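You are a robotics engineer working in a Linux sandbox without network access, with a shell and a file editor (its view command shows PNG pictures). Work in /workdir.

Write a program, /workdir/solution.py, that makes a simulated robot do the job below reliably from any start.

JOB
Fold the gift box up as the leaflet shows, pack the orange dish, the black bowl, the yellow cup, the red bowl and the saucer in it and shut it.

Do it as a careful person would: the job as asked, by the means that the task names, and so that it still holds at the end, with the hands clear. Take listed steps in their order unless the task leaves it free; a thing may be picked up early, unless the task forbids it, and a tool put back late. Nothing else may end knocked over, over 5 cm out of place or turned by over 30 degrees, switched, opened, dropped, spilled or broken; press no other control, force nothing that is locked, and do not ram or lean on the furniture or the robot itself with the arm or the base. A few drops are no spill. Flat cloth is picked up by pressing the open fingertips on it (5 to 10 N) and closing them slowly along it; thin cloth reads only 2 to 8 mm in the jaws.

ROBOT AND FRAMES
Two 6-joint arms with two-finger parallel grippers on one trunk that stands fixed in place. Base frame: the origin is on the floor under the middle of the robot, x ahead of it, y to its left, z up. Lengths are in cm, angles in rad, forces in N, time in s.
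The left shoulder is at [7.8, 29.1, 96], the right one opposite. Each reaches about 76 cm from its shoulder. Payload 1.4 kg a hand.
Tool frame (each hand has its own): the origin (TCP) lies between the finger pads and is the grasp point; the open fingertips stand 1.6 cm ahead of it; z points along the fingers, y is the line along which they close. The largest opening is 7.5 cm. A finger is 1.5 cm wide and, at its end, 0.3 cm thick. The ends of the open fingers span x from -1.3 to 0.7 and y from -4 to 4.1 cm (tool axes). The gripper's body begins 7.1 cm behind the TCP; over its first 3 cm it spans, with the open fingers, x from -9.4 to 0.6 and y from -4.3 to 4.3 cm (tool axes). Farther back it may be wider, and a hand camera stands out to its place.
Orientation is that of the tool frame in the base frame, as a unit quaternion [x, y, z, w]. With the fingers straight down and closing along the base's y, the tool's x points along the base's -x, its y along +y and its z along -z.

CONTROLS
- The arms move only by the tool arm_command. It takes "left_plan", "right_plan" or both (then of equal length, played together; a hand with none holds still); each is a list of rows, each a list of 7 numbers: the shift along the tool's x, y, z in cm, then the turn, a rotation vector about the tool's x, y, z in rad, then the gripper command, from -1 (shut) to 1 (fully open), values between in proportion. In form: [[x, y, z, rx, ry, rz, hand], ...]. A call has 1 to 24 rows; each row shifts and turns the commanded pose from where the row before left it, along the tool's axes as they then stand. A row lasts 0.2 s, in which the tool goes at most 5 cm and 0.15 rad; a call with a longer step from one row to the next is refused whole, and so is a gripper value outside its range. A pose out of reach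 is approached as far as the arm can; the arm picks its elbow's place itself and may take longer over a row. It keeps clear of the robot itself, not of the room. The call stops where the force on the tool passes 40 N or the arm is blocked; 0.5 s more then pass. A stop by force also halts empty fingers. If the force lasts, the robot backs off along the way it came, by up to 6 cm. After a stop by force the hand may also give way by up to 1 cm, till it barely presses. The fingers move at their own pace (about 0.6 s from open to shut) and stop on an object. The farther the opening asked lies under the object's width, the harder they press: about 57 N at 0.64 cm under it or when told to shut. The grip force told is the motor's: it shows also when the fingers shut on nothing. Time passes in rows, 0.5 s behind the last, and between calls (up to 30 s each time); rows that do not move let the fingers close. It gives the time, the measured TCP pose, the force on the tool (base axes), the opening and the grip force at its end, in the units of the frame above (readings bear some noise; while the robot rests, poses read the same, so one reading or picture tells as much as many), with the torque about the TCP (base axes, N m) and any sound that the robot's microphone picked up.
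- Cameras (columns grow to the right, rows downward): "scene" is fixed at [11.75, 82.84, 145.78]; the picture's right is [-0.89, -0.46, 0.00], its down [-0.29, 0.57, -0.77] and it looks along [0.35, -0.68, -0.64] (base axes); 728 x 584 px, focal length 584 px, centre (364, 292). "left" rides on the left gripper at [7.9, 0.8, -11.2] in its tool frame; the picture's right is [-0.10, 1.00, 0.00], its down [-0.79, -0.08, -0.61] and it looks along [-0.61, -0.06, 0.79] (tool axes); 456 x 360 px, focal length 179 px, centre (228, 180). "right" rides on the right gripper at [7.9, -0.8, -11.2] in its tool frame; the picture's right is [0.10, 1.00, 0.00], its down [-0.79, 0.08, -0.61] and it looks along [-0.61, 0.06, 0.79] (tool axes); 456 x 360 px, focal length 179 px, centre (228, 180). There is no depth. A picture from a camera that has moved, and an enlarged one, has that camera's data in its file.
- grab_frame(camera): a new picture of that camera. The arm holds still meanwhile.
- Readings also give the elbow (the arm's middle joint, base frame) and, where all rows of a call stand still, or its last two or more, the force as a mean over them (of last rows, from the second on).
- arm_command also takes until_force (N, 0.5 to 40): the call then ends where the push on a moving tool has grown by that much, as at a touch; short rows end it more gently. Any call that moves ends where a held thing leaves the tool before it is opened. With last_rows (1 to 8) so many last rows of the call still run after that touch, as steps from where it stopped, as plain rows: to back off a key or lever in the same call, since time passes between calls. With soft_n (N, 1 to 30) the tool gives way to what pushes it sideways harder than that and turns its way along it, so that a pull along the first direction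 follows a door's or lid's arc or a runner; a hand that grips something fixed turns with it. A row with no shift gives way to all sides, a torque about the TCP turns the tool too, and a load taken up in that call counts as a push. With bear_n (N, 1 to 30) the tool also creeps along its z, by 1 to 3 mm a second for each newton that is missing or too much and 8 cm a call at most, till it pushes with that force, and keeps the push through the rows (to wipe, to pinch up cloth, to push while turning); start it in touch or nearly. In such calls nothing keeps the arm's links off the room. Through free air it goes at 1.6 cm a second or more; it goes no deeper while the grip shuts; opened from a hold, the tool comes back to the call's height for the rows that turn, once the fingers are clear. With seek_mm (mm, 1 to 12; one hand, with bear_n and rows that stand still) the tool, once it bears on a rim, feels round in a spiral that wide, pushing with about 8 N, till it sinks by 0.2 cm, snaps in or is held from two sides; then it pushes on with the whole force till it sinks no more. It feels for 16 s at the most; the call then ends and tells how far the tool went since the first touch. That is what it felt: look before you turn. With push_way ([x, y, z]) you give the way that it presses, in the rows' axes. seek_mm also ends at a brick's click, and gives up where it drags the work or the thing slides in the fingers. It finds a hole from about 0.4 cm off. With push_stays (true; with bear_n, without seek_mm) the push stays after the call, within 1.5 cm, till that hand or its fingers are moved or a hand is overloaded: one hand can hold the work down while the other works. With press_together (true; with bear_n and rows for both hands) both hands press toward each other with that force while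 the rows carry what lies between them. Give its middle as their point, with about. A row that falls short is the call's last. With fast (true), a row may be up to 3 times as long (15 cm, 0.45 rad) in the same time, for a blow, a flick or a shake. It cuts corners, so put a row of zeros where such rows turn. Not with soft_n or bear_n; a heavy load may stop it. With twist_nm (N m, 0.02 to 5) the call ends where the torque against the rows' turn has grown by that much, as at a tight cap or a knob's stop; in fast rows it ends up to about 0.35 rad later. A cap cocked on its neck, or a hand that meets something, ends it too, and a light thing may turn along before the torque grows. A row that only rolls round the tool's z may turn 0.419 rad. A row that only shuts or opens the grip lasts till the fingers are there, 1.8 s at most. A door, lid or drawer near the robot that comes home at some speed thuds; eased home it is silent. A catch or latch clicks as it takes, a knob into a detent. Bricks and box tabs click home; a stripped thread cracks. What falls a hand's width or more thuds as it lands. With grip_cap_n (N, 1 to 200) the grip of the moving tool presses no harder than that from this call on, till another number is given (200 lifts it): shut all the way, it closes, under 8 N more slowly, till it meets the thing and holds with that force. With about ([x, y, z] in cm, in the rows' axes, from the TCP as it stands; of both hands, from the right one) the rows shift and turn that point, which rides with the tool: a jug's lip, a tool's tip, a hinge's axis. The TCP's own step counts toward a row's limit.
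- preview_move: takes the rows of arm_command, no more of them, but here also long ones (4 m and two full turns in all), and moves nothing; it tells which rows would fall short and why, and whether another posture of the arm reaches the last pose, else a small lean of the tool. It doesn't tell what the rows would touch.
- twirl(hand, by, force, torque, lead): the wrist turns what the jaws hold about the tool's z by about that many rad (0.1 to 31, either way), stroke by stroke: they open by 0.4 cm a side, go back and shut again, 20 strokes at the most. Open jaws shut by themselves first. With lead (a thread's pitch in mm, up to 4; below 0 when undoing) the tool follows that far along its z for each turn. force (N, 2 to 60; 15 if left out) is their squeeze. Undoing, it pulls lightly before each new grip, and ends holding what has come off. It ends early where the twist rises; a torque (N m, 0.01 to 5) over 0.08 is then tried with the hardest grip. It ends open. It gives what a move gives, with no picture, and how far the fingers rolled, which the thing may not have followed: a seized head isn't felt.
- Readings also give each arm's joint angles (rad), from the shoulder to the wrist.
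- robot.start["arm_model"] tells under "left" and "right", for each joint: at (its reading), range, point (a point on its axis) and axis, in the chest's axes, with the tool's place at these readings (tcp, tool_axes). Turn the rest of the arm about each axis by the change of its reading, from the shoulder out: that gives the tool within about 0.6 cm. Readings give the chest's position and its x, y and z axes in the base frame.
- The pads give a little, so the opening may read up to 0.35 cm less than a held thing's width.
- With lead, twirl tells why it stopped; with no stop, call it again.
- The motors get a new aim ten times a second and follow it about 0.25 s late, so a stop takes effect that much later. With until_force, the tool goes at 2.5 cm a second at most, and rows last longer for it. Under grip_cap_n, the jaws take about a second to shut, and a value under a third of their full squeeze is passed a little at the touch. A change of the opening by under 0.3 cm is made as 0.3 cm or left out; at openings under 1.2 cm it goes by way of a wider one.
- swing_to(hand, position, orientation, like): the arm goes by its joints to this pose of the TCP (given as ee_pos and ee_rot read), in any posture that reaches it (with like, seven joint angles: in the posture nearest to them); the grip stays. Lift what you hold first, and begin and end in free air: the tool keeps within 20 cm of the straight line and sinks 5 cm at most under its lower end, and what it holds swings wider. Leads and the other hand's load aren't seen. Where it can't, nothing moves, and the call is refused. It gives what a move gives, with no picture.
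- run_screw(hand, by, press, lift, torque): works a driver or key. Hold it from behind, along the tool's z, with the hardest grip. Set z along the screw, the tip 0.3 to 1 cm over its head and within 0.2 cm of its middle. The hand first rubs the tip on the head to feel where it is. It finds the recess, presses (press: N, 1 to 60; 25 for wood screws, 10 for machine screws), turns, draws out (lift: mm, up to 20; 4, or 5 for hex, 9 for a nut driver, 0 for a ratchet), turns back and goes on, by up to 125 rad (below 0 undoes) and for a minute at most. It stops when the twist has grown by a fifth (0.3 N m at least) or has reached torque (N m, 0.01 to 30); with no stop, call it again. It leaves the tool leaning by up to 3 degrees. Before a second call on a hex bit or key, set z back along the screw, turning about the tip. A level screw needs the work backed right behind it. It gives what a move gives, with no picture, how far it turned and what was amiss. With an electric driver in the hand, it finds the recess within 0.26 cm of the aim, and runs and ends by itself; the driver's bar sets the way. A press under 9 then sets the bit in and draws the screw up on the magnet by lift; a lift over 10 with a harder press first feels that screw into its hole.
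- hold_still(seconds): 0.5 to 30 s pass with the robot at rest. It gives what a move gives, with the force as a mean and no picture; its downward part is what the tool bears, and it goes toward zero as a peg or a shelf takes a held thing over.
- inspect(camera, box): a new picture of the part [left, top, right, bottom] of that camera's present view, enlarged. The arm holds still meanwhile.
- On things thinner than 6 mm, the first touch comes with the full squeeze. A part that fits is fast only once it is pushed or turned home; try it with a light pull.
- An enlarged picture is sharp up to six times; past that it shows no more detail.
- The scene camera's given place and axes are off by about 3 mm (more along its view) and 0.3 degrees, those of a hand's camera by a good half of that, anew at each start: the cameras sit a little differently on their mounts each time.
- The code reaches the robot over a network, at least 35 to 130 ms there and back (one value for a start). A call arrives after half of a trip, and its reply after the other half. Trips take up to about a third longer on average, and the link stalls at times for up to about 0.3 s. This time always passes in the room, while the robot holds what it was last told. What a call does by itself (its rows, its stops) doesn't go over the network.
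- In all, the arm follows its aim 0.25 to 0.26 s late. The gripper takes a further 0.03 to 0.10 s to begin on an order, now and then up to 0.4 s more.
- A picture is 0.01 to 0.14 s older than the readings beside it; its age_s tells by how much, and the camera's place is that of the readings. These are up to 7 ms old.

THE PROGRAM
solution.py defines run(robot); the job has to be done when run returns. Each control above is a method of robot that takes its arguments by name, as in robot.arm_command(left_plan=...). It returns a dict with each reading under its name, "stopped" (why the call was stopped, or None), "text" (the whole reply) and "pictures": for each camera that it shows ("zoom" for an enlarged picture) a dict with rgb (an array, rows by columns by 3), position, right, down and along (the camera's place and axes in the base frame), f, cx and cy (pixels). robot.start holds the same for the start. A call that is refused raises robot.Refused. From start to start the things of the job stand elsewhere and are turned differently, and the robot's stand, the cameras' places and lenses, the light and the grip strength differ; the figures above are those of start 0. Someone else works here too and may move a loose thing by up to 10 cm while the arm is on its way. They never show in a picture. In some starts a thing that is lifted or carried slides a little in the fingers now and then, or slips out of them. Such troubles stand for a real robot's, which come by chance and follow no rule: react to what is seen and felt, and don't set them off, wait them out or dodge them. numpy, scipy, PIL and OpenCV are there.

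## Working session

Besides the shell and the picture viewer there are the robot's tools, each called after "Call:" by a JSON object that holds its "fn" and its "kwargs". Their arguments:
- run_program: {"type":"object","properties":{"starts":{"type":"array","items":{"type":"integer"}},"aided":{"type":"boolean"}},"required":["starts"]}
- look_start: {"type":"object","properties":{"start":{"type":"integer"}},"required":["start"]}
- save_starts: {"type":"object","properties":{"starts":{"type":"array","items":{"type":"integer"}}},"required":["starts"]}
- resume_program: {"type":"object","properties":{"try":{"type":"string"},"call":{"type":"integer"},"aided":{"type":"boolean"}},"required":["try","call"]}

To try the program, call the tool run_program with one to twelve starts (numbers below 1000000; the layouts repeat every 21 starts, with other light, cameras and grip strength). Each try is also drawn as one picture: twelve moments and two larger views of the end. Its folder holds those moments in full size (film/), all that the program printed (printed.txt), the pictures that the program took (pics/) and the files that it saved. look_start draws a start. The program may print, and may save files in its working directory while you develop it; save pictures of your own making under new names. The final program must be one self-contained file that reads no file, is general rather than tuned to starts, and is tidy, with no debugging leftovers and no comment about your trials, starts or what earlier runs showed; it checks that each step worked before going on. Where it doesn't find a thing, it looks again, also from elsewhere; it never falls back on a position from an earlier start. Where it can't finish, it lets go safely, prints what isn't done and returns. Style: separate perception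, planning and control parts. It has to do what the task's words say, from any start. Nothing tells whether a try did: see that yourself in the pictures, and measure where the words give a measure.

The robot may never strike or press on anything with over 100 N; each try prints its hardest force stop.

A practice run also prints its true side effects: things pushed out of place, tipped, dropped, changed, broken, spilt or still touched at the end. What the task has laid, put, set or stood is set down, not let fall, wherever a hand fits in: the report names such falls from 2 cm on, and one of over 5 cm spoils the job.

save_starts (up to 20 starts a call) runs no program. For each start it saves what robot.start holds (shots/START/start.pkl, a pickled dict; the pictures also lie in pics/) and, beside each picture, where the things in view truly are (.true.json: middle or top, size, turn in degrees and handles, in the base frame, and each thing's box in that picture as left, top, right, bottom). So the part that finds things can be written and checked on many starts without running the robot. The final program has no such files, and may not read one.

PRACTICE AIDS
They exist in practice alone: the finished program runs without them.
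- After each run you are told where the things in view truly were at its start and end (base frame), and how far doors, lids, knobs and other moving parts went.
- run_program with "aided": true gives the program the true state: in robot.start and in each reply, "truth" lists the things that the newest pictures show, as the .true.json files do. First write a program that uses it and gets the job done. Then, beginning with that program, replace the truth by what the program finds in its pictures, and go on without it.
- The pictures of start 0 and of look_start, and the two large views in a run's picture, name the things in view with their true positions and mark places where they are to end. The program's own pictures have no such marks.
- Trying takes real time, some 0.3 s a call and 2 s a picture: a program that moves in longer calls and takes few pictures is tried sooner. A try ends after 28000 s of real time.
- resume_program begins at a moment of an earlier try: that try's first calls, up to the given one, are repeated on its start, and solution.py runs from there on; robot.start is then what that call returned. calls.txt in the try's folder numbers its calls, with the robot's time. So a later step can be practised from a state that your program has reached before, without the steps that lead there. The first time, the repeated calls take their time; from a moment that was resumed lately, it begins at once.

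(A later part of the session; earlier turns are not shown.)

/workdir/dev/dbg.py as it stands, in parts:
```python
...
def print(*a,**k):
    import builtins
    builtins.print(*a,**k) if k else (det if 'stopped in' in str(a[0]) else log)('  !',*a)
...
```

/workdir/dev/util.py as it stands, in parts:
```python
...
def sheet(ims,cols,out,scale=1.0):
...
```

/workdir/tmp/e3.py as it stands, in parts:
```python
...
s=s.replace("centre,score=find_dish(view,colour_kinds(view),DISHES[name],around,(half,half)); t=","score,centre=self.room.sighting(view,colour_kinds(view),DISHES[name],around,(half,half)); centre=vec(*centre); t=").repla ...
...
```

View /workdir/tmp/end92.png

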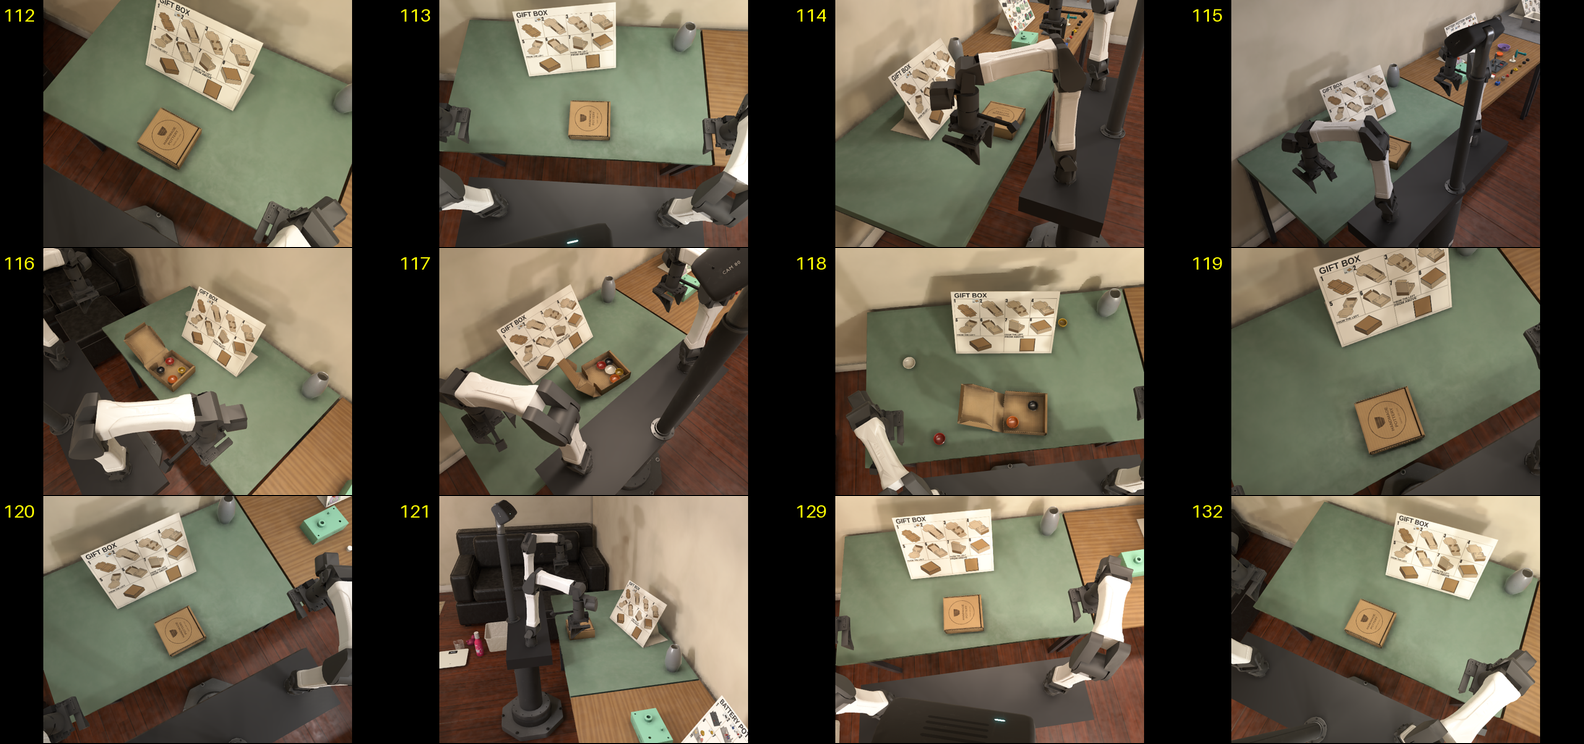

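```bash
cd /workdir && for s in 115 116 117 118; do echo == $s; cat runs/092_start$s/printed.txt; wc -l runs/092_start$s/calls.txt; ls runs/092_start$s/pics | grep -c png; done; ls runs/092_start117; tail -45 runs/092_start117/calls.txt | cut -c1-150
```

```text
== 115
pack the orange dish: the orange dish can't be seen from close by
pack the orange dish: the orange dish isn't where it was
The box is folded, packed and shut.
727 runs/092_start115/calls.txt
164
== 116
prise the near wing: stopped in row 2 (left hand): the force on the tool passed its limit at 40 N (the readings are from after the stop); the commanded pose is now the measured one
draw the saucer: the saucer isn't in the hand
draw the saucer: the saucer isn't in the hand
draw the saucer: stopped in row 3 (left hand): the force on the tool passed its limit at 40 N (the readings are from after the stop); the commanded pose is now the measured one
draw the saucer: the saucer isn't in the hand
the saucer can't be moved
the saucer can't be moved
the saucer can't be moved
the saucer can't be moved
the saucer can't be moved
the saucer can't be moved
Stopped, as the saucer can't be moved. Not done: pack the saucer, shut the lid.
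989 runs/092_start116/calls.txt
303
== 117
The box is folded, packed and shut.
602 runs/092_start117/calls.txt
132
== 118
draw the yellow cup: the yellow cup isn't in the hand
draw the yellow cup: the yellow cup can't be seen from close by
draw the yellow cup: the yellow cup isn't in the hand
draw the yellow cup: the yellow cup isn't in the hand
draw the yellow cup: the yellow cup isn't in the hand
the yellow cup can't be moved
the yellow cup can't be moved
the yellow cup can't be moved
the yellow cup can't be moved
the yellow cup can't be moved
the yellow cup can't be moved
Stopped, as the yellow cup can't be moved. Not done: pack the yellow cup, pack the red bowl, pack the saucer, shut the lid.
690 runs/092_start118/calls.txt
177
calls.txt
film
film.png
pics
printed.txt
solution.py
558 1287.1 s arm_command
559 1289.1 s arm_command
560 1290.7 s arm_command
561 1296.2 s arm_command
562 1297.5 s arm_command
563 1297.6 s grab_frame
564 1299.5 s arm_command
565 1302.1 s arm_command
566 1304.3 s arm_command
567 1306.7 s arm_command
568 1306.8 s grab_frame
569 1313.7 s arm_command
570 1315.0 s arm_command
571 1318.7 s arm_command
572 1318.8 s grab_frame
573 1321.3 s arm_command
574 1323.3 s arm_command
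575 1326.2 s arm_command
576 1326.2 s grab_frame
577 1328.9 s arm_command
578 1334.4 s arm_command
579 1335.7 s arm_command
580 1340.4 s arm_command
581 1341.4 s arm_command
582 1342.5 s arm_command
583 1346.5 s arm_command
584 1348.1 s arm_command
585 1351.6 s arm_command
586 1352.5 s arm_command
587 1354.3 s arm_command
588 1355.9 s arm_command
589 1357.5 s arm_command
590 1359.3 s arm_command
591 1361.1 s arm_command
592 1362.8 s arm_command
593 1364.6 s arm_command
594 1366.4 s arm_command
595 1368.2 s arm_command
596 1371.5 s arm_command
597 1374.9 s arm_command
598 1383.5 s hold_still
599 1383.5 s grab_frame
600 1389.0 s inspect
601 1397.5 s arm_command
602 1400.1 s arm_command
```

```bash
cd /workdir && cat src/d_plan2.py
```

```text
# ======================================================================================
# Planning: reach, clearance, routes and the place of the box
# ======================================================================================
# A margin is positive when all is well; one unit is about a centimetre or a tenth of a radian.

HAND_PLANES = [np.unique(ConvexHull(part).equations.round(5), axis=0) for part in hand_hulls(0.0)[4:]]
PLATFORM_FRONT, PLATFORM_TOP = 16.3, 89.0
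BENT_ELBOW = 0.68
AMPLE = 1.5


def strain(margin):
    """What a short margin costs."""
    return np.where(margin > 0, np.maximum(0, AMPLE - margin) ** 2 / AMPLE, math.inf)


def raised_points(box, touched=()):
    """Points of the card and the contents that stand above the table, and which of them lie on certain panels."""
    contents = [box.point(spot) + DISHES[name].points for name, spot in box.contents.items()]
    points = np.vstack([card_points(box)] + contents)
    gripped = np.zeros(len(points), bool)
    gripped[:len(CARD_PANEL)] = np.isin(CARD_PANEL, [NAMES.index(name) for name in touched])
    raised = points[:, 2] > TABLE + 0.6
    return points[raised], gripped[raised]


def hand_margin(goal, points, gripped):
    """Clearance of the hand from the table and from points, of which some may be between the jaws."""
    local = (points - goal.tcp) @ goal.rot
    from_finger = np.column_stack([local[:, 0], np.abs(local[:, 1]) - goal.opening / 2, local[:, 2]])[~gripped]
    margin = AMPLE
    for k, planes in enumerate(HAND_PLANES):
        near = from_finger if k < 4 else local
        if len(near):
            margin = min(margin, (near @ planes[:, :3].T + planes[:, 3]).max(1).min() - (0.1 if k < 3 else 0.5))
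    for k, hull in enumerate(hand_hulls(goal.opening)):
        if k not in (0, 4):
            margin = min(margin, (hull @ goal.rot[2]).min() + goal.tcp[2] - TABLE - (0.4 if k in (1, 5) else 1.0))
    return margin


def posture_margin(q):
    return np.minimum(10 * joint_margin(q) - 1, np.nan_to_num(10 * (q[..., 2] - BENT_ELBOW), nan=-9))


def balls_gap(first, second):
    """The least gap between two sets of balls, for any leading axes."""
    (a, radii), (b, other_radii) = first, second
    squares = dot(a, a)[..., None] + dot(b, b)[..., None, :] - 2 * a @ b.swapaxes(-1, -2)
    return (np.sqrt(np.maximum(squares, 0)) - radii[:, None] - other_radii).min((-1, -2))


def platform_margin(balls):
    centres, radii = balls
    beyond = np.maximum(centres[..., [0, 2]] - vec(PLATFORM_FRONT, PLATFORM_TOP), 0)
    return (np.linalg.norm(beyond, axis=-1) - radii)[..., :-4].min(-1) - 1.5


def place_rotations(places):
    out, side = arm_plane(places[:, 2])
    return np.stack([out, side, 0 * out + UP], -1)


def at_places(points, places):
    """Points of a box that stands at the origin, for each of many places (rows of x, y and yaw)."""
    return points @ place_rotations(places).swapaxes(1, 2) + (places * vec(1, 1, 0))[:, None]


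def path_between(start, end):
    count = np.linalg.norm((end - start) * vec(1, 1, 20)) + 1
    return start + steps(0, 1, 1 / count)[:, None] * (end - start)


class Way:
    """One hand and one style for a task, with the goals for a box that stands at the origin."""

    def __init__(self, hand, style, kind, goals, support, cost, tall):
        self.hand, self.style, self.kind = hand, style, kind
        self.support, self.cost, self.tall = np.array(support), cost, tall
        self.opening = max(goal.opening for goal in goals)
        self.tcps, self.rots, self.points, self.forces, self.moments = (
            np.array([getattr(goal, key) for goal in goals]) for key in ("tcp", "rot", "point", "force", "moment"))


class Planner:
    DRAG_COST, PARK_COST, RETRY_COST, CLOSED = 1.5, 1.5, 0.6, 30.0
    SLIP = 7.5          # how far the box may slide while it is worked on, with a margin
    GRID = np.stack(np.meshgrid(np.arange(26, 57, 3), np.arange(-24, 13, 4), np.arange(-40, 41, 10) * DEG,
                                indexing="ij"), -1)

    def __init__(self, room):
        self.room = room
        self.maps = {}
        self.attempts, self.tried = Counter(), Counter()    # of tasks, and of their ways
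        self.here = Counter()                               # of tasks since the box was last moved
        self.stuck = Counter()                              # of plans since then that found no grip on a dish
        self.freed = None                                   # the dish that the box has been moved away from

    # ---- One task ----

    def room_margin(self, balls):
        centres, radii = balls
        return np.minimum(platform_margin(balls), (self.room.leaflet_distance(centres) - radii).min(-1) - 0.5)

    def in_the_way(self, balls, names):
        """For each dish, whether an arm comes too near it; the last axes of the balls are goal, ball and place."""
        centres, radii = balls
        return [(self.room.dish_distance(name, centres) - radii).min((-1, -2)) < 0.8 for name in names]

    def ways(self, task, box, shapes, shifts=()):
        """The ways in which a hand keeps clear of the box itself, the least awkward first."""
        box = box.placed(0, 0, 0)
        clouds = [raised_points(shape.placed(0, 0, 0), task.touched) for shape in shapes]
        points = clouds[0][0]
        tall = cKDTree(points) if len(clouds) == 1 and (points[:, 2] > TABLE + 10).any() else None
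        ways = []
        for style in task.styles(box):
            goals = task.goals(box, style)
            margin = task.brush + min(hand_margin(goal, *cloud) for goal, cloud in zip(itertools.cycle(goals), clouds))
            if margin > 0:
                cost = task.awkwardness(style) + strain(margin) + task.blindness(goals[0], points)
                support = task.support(box, style)
                for shifted in (box.placed(*shift) for shift in shifts):
                    goals, support = goals + task.goals(shifted, style), support + task.support(shifted, style)
                for hand in task.hands:
                    kind = str(task), hand, task.kind_of(style)
                    ways.append(Way(hand, style, kind, goals, support, cost + self.RETRY_COST * self.tried[kind], tall))
        return sorted(ways, key=lambda way: way.cost)

    def note(self, task):
        """Should a task be needed again, other ways and places than those it has had are the better."""
        self.attempts[str(task)] += 1
        if isinstance(task, (Drag, Slide)):
            self.here.clear()
            self.stuck.clear()
        else:
            self.here[str(task)] += 1
            self.tried.update(way.kind for way in (task.way, task.taken) if way)

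    def rate(self, way, places, index, dishes=()):
        """Of the places with some indices, those where a way is open; its cost and the arm's balls there.

        The balls are those of the arm as it lies and as it is commanded.
        """
        rots = place_rotations(places[index])
        q = inverse(way.hand, at_places(way.tcps, places[index]), rots[:, None] @ way.rots)
        margin = np.minimum(posture_margin(q).min(1),
                            self.room.table_margin(at_places(way.support, places[index])).min(1) * 2 - 2)
        index, rots, q, margin = (array[margin > 0] for array in (index, rots, q, margin))
        if len(index) == 0:
            return index, margin, None
        lag = give(way.hand, q, at_places(way.points, places[index]), way.forces @ rots.swapaxes(1, 2),
                   way.moments @ rots.swapaxes(1, 2))
        lying, commanded = (arm_balls(way.hand, posture, way.opening) for posture in (q, q + lag))
        margins = [10 * joint_margin(q + lag), 20 * (0.28 - np.linalg.norm(lag[..., 3:], axis=-1)),
                   5 * (1.25 - overreach(way.hand, q, lag)), self.room_margin(lying), platform_margin(commanded)]
        if way.tall:
            local = (lying[0][..., -10:, :] - (places[index] * vec(1, 1, 0))[:, None, None]) @ rots[:, None]
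            margins.append((way.tall.query(local, distance_upper_bound=10)[0] - lying[1][-10:]).min(-1))
        cost = way.cost + strain(np.minimum(margin, np.min(margins, (0, 2))))
        cost = cost + self.PARK_COST * 2 * sum(self.in_the_way(lying, dishes))
        return index, cost, (np.concatenate([lying[0], commanded[0]], 2), np.tile(lying[1], 2))

    def best(self, task, box, places, depth, dishes=()):
        """For each place the least cost of a task, with the worker's and the holder's way.

        Holders are sought for that many of each hand's best ways.
        """
        shapes, everywhere = task.shapes(box), np.arange(len(places))
        costs = {hand: np.full((len(places), depth), math.inf) for hand in HANDS}
        workers = {hand: np.full((len(places), depth), None) for hand in HANDS}
        centres = {}
        for way in self.ways(task, box, shapes, task.shifts):
            known = costs[way.hand]
            index, cost, balls = self.rate(way, places, everywhere[known.max(1) > way.cost], dishes)
            better = cost < known[index].max(1)
            if better.any():
                slots = index[better], known[index[better]].argmax(1)
                centres.setdefault(way.hand, np.zeros((*known.shape, *balls[0].shape[1:])))[slots] = balls[0][better]
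                known[slots], workers[way.hand][slots] = cost[better], way
        total, chosen = np.full(len(places), math.inf), np.full((len(places), 2), None)

        def offer(index, cost, hand, holder):
            better = cost.min(1) < total[index]
            index, slots = index[better], cost[better].argmin(1)
            total[index], chosen[index, 0], chosen[index, 1] = cost[better].min(1), workers[hand][index, slots], holder

        if not task.holding:
            for hand in HANDS:
                offer(everywhere, costs[hand], hand, None)
        for holder in self.ways(task.holding, box, shapes, task.shifts) if task.holding else ():
            hand = OTHER[holder.hand]
            index, cost, balls = self.rate(holder, places, everywhere[costs[hand].min(1) + holder.cost < total], dishes)
            if len(index):
                gaps = balls_gap((centres[hand][index], balls[1]), (balls[0][:, None], balls[1])).min(-1)
                offer(index, costs[hand][index] + cost[:, None] + strain(gaps / 2 - 1.2), hand, holder)
        return total, chosen

    def choose(self, task, box):
        """Gives a task its best way where the box stands; returns the cost."""
        cost, chosen = self.best(task, box, box.place[None], 12 if task.holding else 1, list(self.room.dishes))
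        task.way, task.holder = chosen[0]
        return cost[0]

    def by_grip(self, task, box):
        """The best cost and way of grasping a dish, for each hand and grip."""
        others, found = [name for name in self.room.dishes if name != task.name], {}
        for way in self.ways(task, box, task.shapes(box)):
            key = way.hand, task.grip(way.style)
            if way.cost < found.get(key, [math.inf])[0]:
                cost = self.rate(way, box.place[None], np.arange(1), others)[1].min(initial=math.inf)
                if cost < found.get(key, [math.inf])[0]:
                    found[key] = cost, way
        return found

    def choose_transfer(self, task, box):
        """Gives a task that moves a dish its best ways of taking it and of putting it down; returns the cost."""
        takes = self.by_grip(task.taking(box, self.room.dishes[task.name]), box)
        puts = self.by_grip(task, box)
        options = [(takes[key][0] + puts[key][0], takes[key][1], puts[key][1]) for key in takes if key in puts]
        cost, task.taken, task.way = min(options, key=lambda row: row[0], default=(math.inf, None, None))
        return cost

    def parking(self, name, box, path=()):
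        """The task of putting a dish within easy reach, clear of the box where it is and where it will go.

        If no hand can grip it, it is looked for anew, and then the box is taken away from it.
        """
        card = at_places(card_points(box.placed(0, 0, 0))[::3], np.array([box.place, *path]))
        spots = level_grid(vec(45, 0, TABLE), (24, 66), 2.0).reshape(-1, 3)
        clearance = cKDTree(card.reshape(-1, 3)[:, :2]).query(spots[:, :2])[0] - DISHES[name].radius
        to_edge = self.room.table_margin(spots)
        margins = [clearance - 3, to_edge - 4.5, clearance + to_edge - self.SLIP - 2,
                   self.room.leaflet_distance(spots) - 9, np.linalg.norm(spots - self.room.dishes[name], axis=1) - 5]
        margins += [self.room.dish_distance(other, spots) - 6.5 for other in self.room.dishes if other != name]
        chosen = []
        for hand in HANDS:
            reach = np.linalg.norm((spots - arm_base(hand))[:, :2], axis=1)
            merit = (np.minimum(clearance, 14) - 0.3 * np.abs(reach - 42)
                     - 0.06 * np.linalg.norm(spots - self.room.dishes[name], axis=1))
            merit[np.min(margins, 0) < 0] = -math.inf
            for _ in range(2):
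                if merit.max() > -math.inf:
                    chosen.append(spots[merit.argmax()])
                    merit[np.linalg.norm(spots - chosen[-1], axis=1) < 8] = -math.inf
        for kind in (Park, Draw):
            task = kind(name, [box.local(spot) for spot in chosen])
            if self.choose_transfer(task, box) < math.inf:
                return task
        self.stuck[name] += 1
        if self.stuck[name] > 1 and (task := self.making_room(name, box)):
            self.freed = name
            return task
        del self.room.dishes[name]
        raise Setback(f"the {name} can't be moved")

    # ---- The whole job ----

    def remaining(self, box):
        """The tasks that are left, each with the box as it should be by then."""
        tasks = []
        while task := next_task(box, self.attempts):
            if isinstance(task, Pack) and task.name in self.room.dishes:
                task.hands = [min(HANDS, key=lambda hand: np.linalg.norm(self.room.dishes[task.name] - arm_base(hand)))]
            tasks.append((task, box))
            box = task.outcome(box)
        return tasks

    def standing_room(self, box, places):
        """Where the box has its floor on the table and is clear of the leaflet and the robot."""
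        floor = np.column_stack([PANELS["floor"].outline, [TABLE] * 4])
        card = at_places(card_points(box.placed(0, 0, 0))[::5], places)
        return ((self.room.table_margin(at_places(floor, places)).min(1) > 0.8)
                & (self.room.leaflet_distance(card).min(1) > 1.5) & (card[..., 0].min(1) > PLATFORM_FRONT + 1))

    def cost_map(self, task, box, anew=False):
        """A task's cost at each place of the grid, with a share of the cost round it, as the box may slide."""
        key = str(task), tuple(task.hands)
        if anew or key not in self.maps:
            places = self.GRID.reshape(-1, 3)
            cost, free = np.full(len(places), self.CLOSED), self.standing_room(box, places)
            cost[free] = np.minimum(self.best(task, box, places[free], 2 if task.holding else 1)[0], self.CLOSED)
            around = uniform_filter(np.minimum(cost, cost.min() + 5).reshape(self.GRID.shape[:3]), 3, mode="nearest")
            self.maps[key] = cost + 0.3 * np.maximum(0, around.ravel() - cost)
        return self.maps[key]

    def swept_dishes(self, box, path):
        """The dishes that the box would meet on a path, or that its raised lid would keep the hands from."""
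        card = at_places(card_points(box.placed(0, 0, 0))[::2], path[::-2])
        berth = np.full(card.shape[:2], 2.5)
        berth[0, card[0, :, 2] > TABLE + 8] = 9.0
        return [name for name in self.room.dishes if (self.room.dish_distance(name, card * vec(1, 1, 0)) < berth).any()]

    def gaps_to(self, name, box, places):
        """How far a dish stands from the box at each of some places."""
        card = at_places(card_points(box.placed(0, 0, 0))[::3], np.array(places))
        return self.room.dish_distance(name, card * vec(1, 1, 0)).min(1)

    def endangered_dishes(self, box, path):
        """The dishes that the box could push off the table, where it is or where it will go."""
        return [name for name, centre in self.room.dishes.items() if not self.stuck[name]
                and self.room.table_margin(centre) + self.gaps_to(name, box, [box.place, *path]).min() < self.SLIP]

    def making_room(self, name, box):
        """The task of taking the box away from a dish close beside it; None if there is no way."""
        places = self.GRID.reshape(-1, 3)
        gap, gaps = self.gaps_to(name, box, [box.place])[0], self.gaps_to(name, box, places)
        costs = np.linalg.norm((places - box.place) * vec(1, 1, 20), axis=1) - 3 * np.minimum(gaps, 12)
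        open_places = np.flatnonzero((np.minimum(gaps, 15) > gap + 3) & self.standing_room(box, places))
        for k in sorted(open_places, key=costs.__getitem__)[:40]:
            path = path_between(box.place, places[k])
            if self.gaps_to(name, box, path).min() > gap - 0.3 and set(self.swept_dishes(box, path)) <= {name}:
                cost, task = self.dragging(box, path)
                if cost < math.inf:
                    return task
        return None

    def dragging(self, box, path):
        """The cost and the task of taking the box along a path of places."""
        task = Slide() if box.locked else Drag()
        task.path = path
        task.shifts = (path[[len(path) // 2, -1]] - box.place) @ box.rot
        return self.choose(task, box), task

    def relocation(self, box, tasks, cost_here):
        """The task of moving the box, if the rest of the job is the easier for it."""
        places, later = self.GRID.reshape(-1, 3), 0.0
        for task, shape in tasks[:0:-1]:
            later = later + self.cost_map(task, shape)
            later = np.minimum(later, later.min() + self.DRAG_COST + 1)
        apart = np.linalg.norm((places - box.place) * vec(1, 1, 20), axis=1)
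        now = self.cost_map(*tasks[0], anew=cost_here > 2.5)
        failures = self.here[str(tasks[0][0])]
        best_total, best = min(cost_here + failures, self.CLOSED + 5) + (later + 0 * apart)[apart.argmin()], None
        totals = np.where((apart > 2 + failures) & (now < self.CLOSED),
                          now + later + self.DRAG_COST + 0.04 * apart, math.inf)
        options = []
        for k in np.argsort(totals)[:120]:
            path = path_between(box.place, places[k])
            if totals[k] < best_total and self.standing_room(box, path[len(path) // 2:]).all():
                options.append((totals[k] + self.PARK_COST * len(self.swept_dishes(box, path)), path))
        for total, path in sorted(options, key=lambda row: row[0])[:20]:
            if total + 0.5 < best_total:
                cost, task = self.dragging(box, path)
                if total + cost / 2 < best_total:
                    best_total, best = total + cost / 2, task
        return best

    def plan(self, box):
        """The next task with its ways: one of the job's, or moving the box or a dish to make room for it."""
        tasks = self.remaining(box)
        if not tasks:
            return None
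        task, freed, self.freed = tasks[0][0], self.freed, None
        cost = self.choose(task, box)
        drag = self.relocation(box, tasks, cost)
        path = drag.path if drag else ()
        if freed in self.room.dishes:
            return self.parking(freed, box, path)
        if not isinstance(task, Pack):
            for name in self.endangered_dishes(box, path):
                return self.parking(name, box, path)
        if drag:
            for name in self.swept_dishes(box, path):
                return self.parking(name, box, path)
            task = drag
        elif cost == math.inf:
            self.note(task)
            raise Setback(f"no hand can {task}")
        elif isinstance(task, Pack):
            return task if self.choose_transfer(task, box) < cost + 4 else self.parking(task.name, box)
        elif isinstance(task, Lift):
            for name in self.swept_dishes(Push().outcome(box), box.place[None]):
                return self.parking(name, box)
        for way in filter(None, (task.way, task.holder)):
            balls = self.rate(way, box.place[None], np.arange(1))[2]
            lying = balls[0][:, :, :len(balls[1]) // 2], balls[1][:len(balls[1]) // 2]
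            for name, near in zip(self.room.dishes, self.in_the_way(lying, self.room.dishes)):
                if near[0]:
                    return self.parking(name, box, path)
        return task

    # ---- Routes and lookouts ----

    def clearance(self, hand, opening, shapes, other_balls, held=None):
        """A function that tells how clear of everything an arm is in its postures, whichever shape the box has."""
        tree = cKDTree(np.vstack([raised_points(box)[0] for box in shapes] + [shapes[0].point((0, 0, 0))]))

        def margins(q):
            centres, radii = balls = arm_balls(hand, q, opening)
            distances = [centres[..., 2] - TABLE, tree.query(centres, distance_upper_bound=15)[0]]
            distances += [self.room.dish_distance(name, centres) for name in self.room.dishes if name != held]
            return np.min([self.room_margin(balls), (np.min(distances, 0) - radii).min(-1),
                           balls_gap(balls, other_balls) - 2], 0)

        return margins

    def route(self, hand, start, end, margins):
        """Goals that take a hand from one posture to another, clear of everything."""
        def lifted(q, height):
            tcp, rot = forward(hand, q)
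            raised = inverse(hand, tcp + height * UP, rot)
            return raised if posture_margin(raised) > -0.5 else q - vec(0, height / 50, 0, 0, 0, 0)

        if joint_margin(end) < -0.05:
            raise Setback(f"the {hand} hand's goal is out of reach")
        generator, weights = np.random.default_rng(0), vec(1, 1, 1, 0.6, 0.6, 0.6)
        ends = np.minimum(margins(np.array([start, end])), 2.5) - 0.3
        for attempt in range(600):
            height = (0, 4, 8, 14, 20)[attempt % 5]
            vias = [start, lifted(start, height), lifted(end, height), end]
            if attempt >= 5:
                via = (vias[1] + vias[2]) / 2 + generator.normal(size=6) * min(0.6, 0.1 + attempt / 300)
                if posture_margin(via) < 0:
                    continue
                vias.insert(2, via)
            path = np.array([a + part * (b - a) for a, b in zip(vias, vias[1:])
                             for part in steps(0, 1, 0.07 / (np.abs((b - a) * weights).max() + 1e-6))])
            tcps, rots = forward(hand, path)
            wanted = np.min([ends[k] + 0.3 * np.linalg.norm(tcps - forward(hand, q)[0], axis=1)
                             for k, q in enumerate((start, end))], 0)
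            if (margins(path) >= np.minimum(wanted, 2.5)).all():
                return [Goal(tcp + rot @ TIP, rot) for tcp, rot in zip(tcps, rots)]
        raise Setback(f"no clear route for the {hand} hand")

    def lookout(self, hand, target, bearing, margins):
        """A goal from which the hand's camera sees a point, if it can from a bearing off the arm's own."""
        own = math.atan2(*(target - arm_base(hand))[1::-1])
        for distance, part, lean in itertools.product((33, 40, 48), (1, 0.5, 0), vec(0, 15, -15, 30, 45) * DEG):
            rot = rz(own + part * bearing) @ ry(-lean) @ DOWN
            goal = Goal(target, rot, CAMERA_PLACE + distance * CLEAR_SIGHT, FULL_OPENING)
            q = inverse(hand, goal.tcp, rot)
            if posture_margin(q) > 0.5 and margins(q) > 3:
                return goal.but(point=goal.tcp + rot @ TIP, at=TIP)
        return None
```

```bash
cd /workdir && cat dev/util.py | head -40; python3 - <<'E'
import sys,glob
sys.path.insert(0,'dev')
from util import *
from PIL import Image
import numpy as np
ps=sorted(glob.glob('runs/092_start117/pics/*.png'))
print(ps[-12:])
sheet([np.array(Image.open(p).convert('RGB').resize((520,410))) for p in ps[-9:]],3,'tmp/s.png',1)
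E
```

```text
import json,glob,os,numpy as np,cv2
from PIL import Image
np.set_printoptions(precision=2, suppress=True, linewidth=200)
def last(): return sorted(glob.glob('/workdir/runs/*'))[-1]
def run(n): return glob.glob(f'/workdir/runs/{n:03d}_*')[0]
def load(path):
    c=json.load(open(path[:-4]+'.json'))
    c={k:(np.array(v) if isinstance(v,list) else v) for k,v in c.items()}
    c['rgb']=np.array(Image.open(path).convert('RGB'))
    return c
def proj(c,P):
    d=np.asarray(P,float)-c['position']
    z=d@c['along']
    return np.stack([c['cx']+c['f']*(d@c['right'])/z,c['cy']+c['f']*(d@c['down'])/z],-1)
def sheet(ims,cols,out,scale=1.0):
    ims=[Image.open(i).convert('RGB') if isinstance(i,str) else (Image.fromarray(i) if isinstance(i,np.ndarray) else i) for i in ims]
    w=int(max(i.width for i in ims)*scale);h=int(max(i.height for i in ims)*scale)
    W=Image.new('RGB',(w*cols,h*((len(ims)+cols-1)//cols)))
    for k,im in enumerate(ims):
        s=min(w/im.width,h/im.height)
        W.paste(im.resize((int(im.width*s),int(im.height*s)),Image.LANCZOS),((k%cols)*w,(k//cols)*h))
    W.save(out)
['runs/092_start117/pics/589_left.png', 'runs/092_start117/pics/595_left.png', 'runs/092_start117/pics/601_left.png', 'runs/092_start117/pics/604_left.png', 'runs/092_start117/pics/608_left.png', 'runs/092_start117/pics/610_left.png', 'runs/092_start117/pics/616_left.png', 'runs/092_start117/pics/622_left.png', 'runs/092_start117/pics/626_right.png', 'runs/092_start117/pics/630_left.png', 'runs/092_start117/pics/654_left.png', 'runs/092_start117/pics/655_zoom.png']
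```

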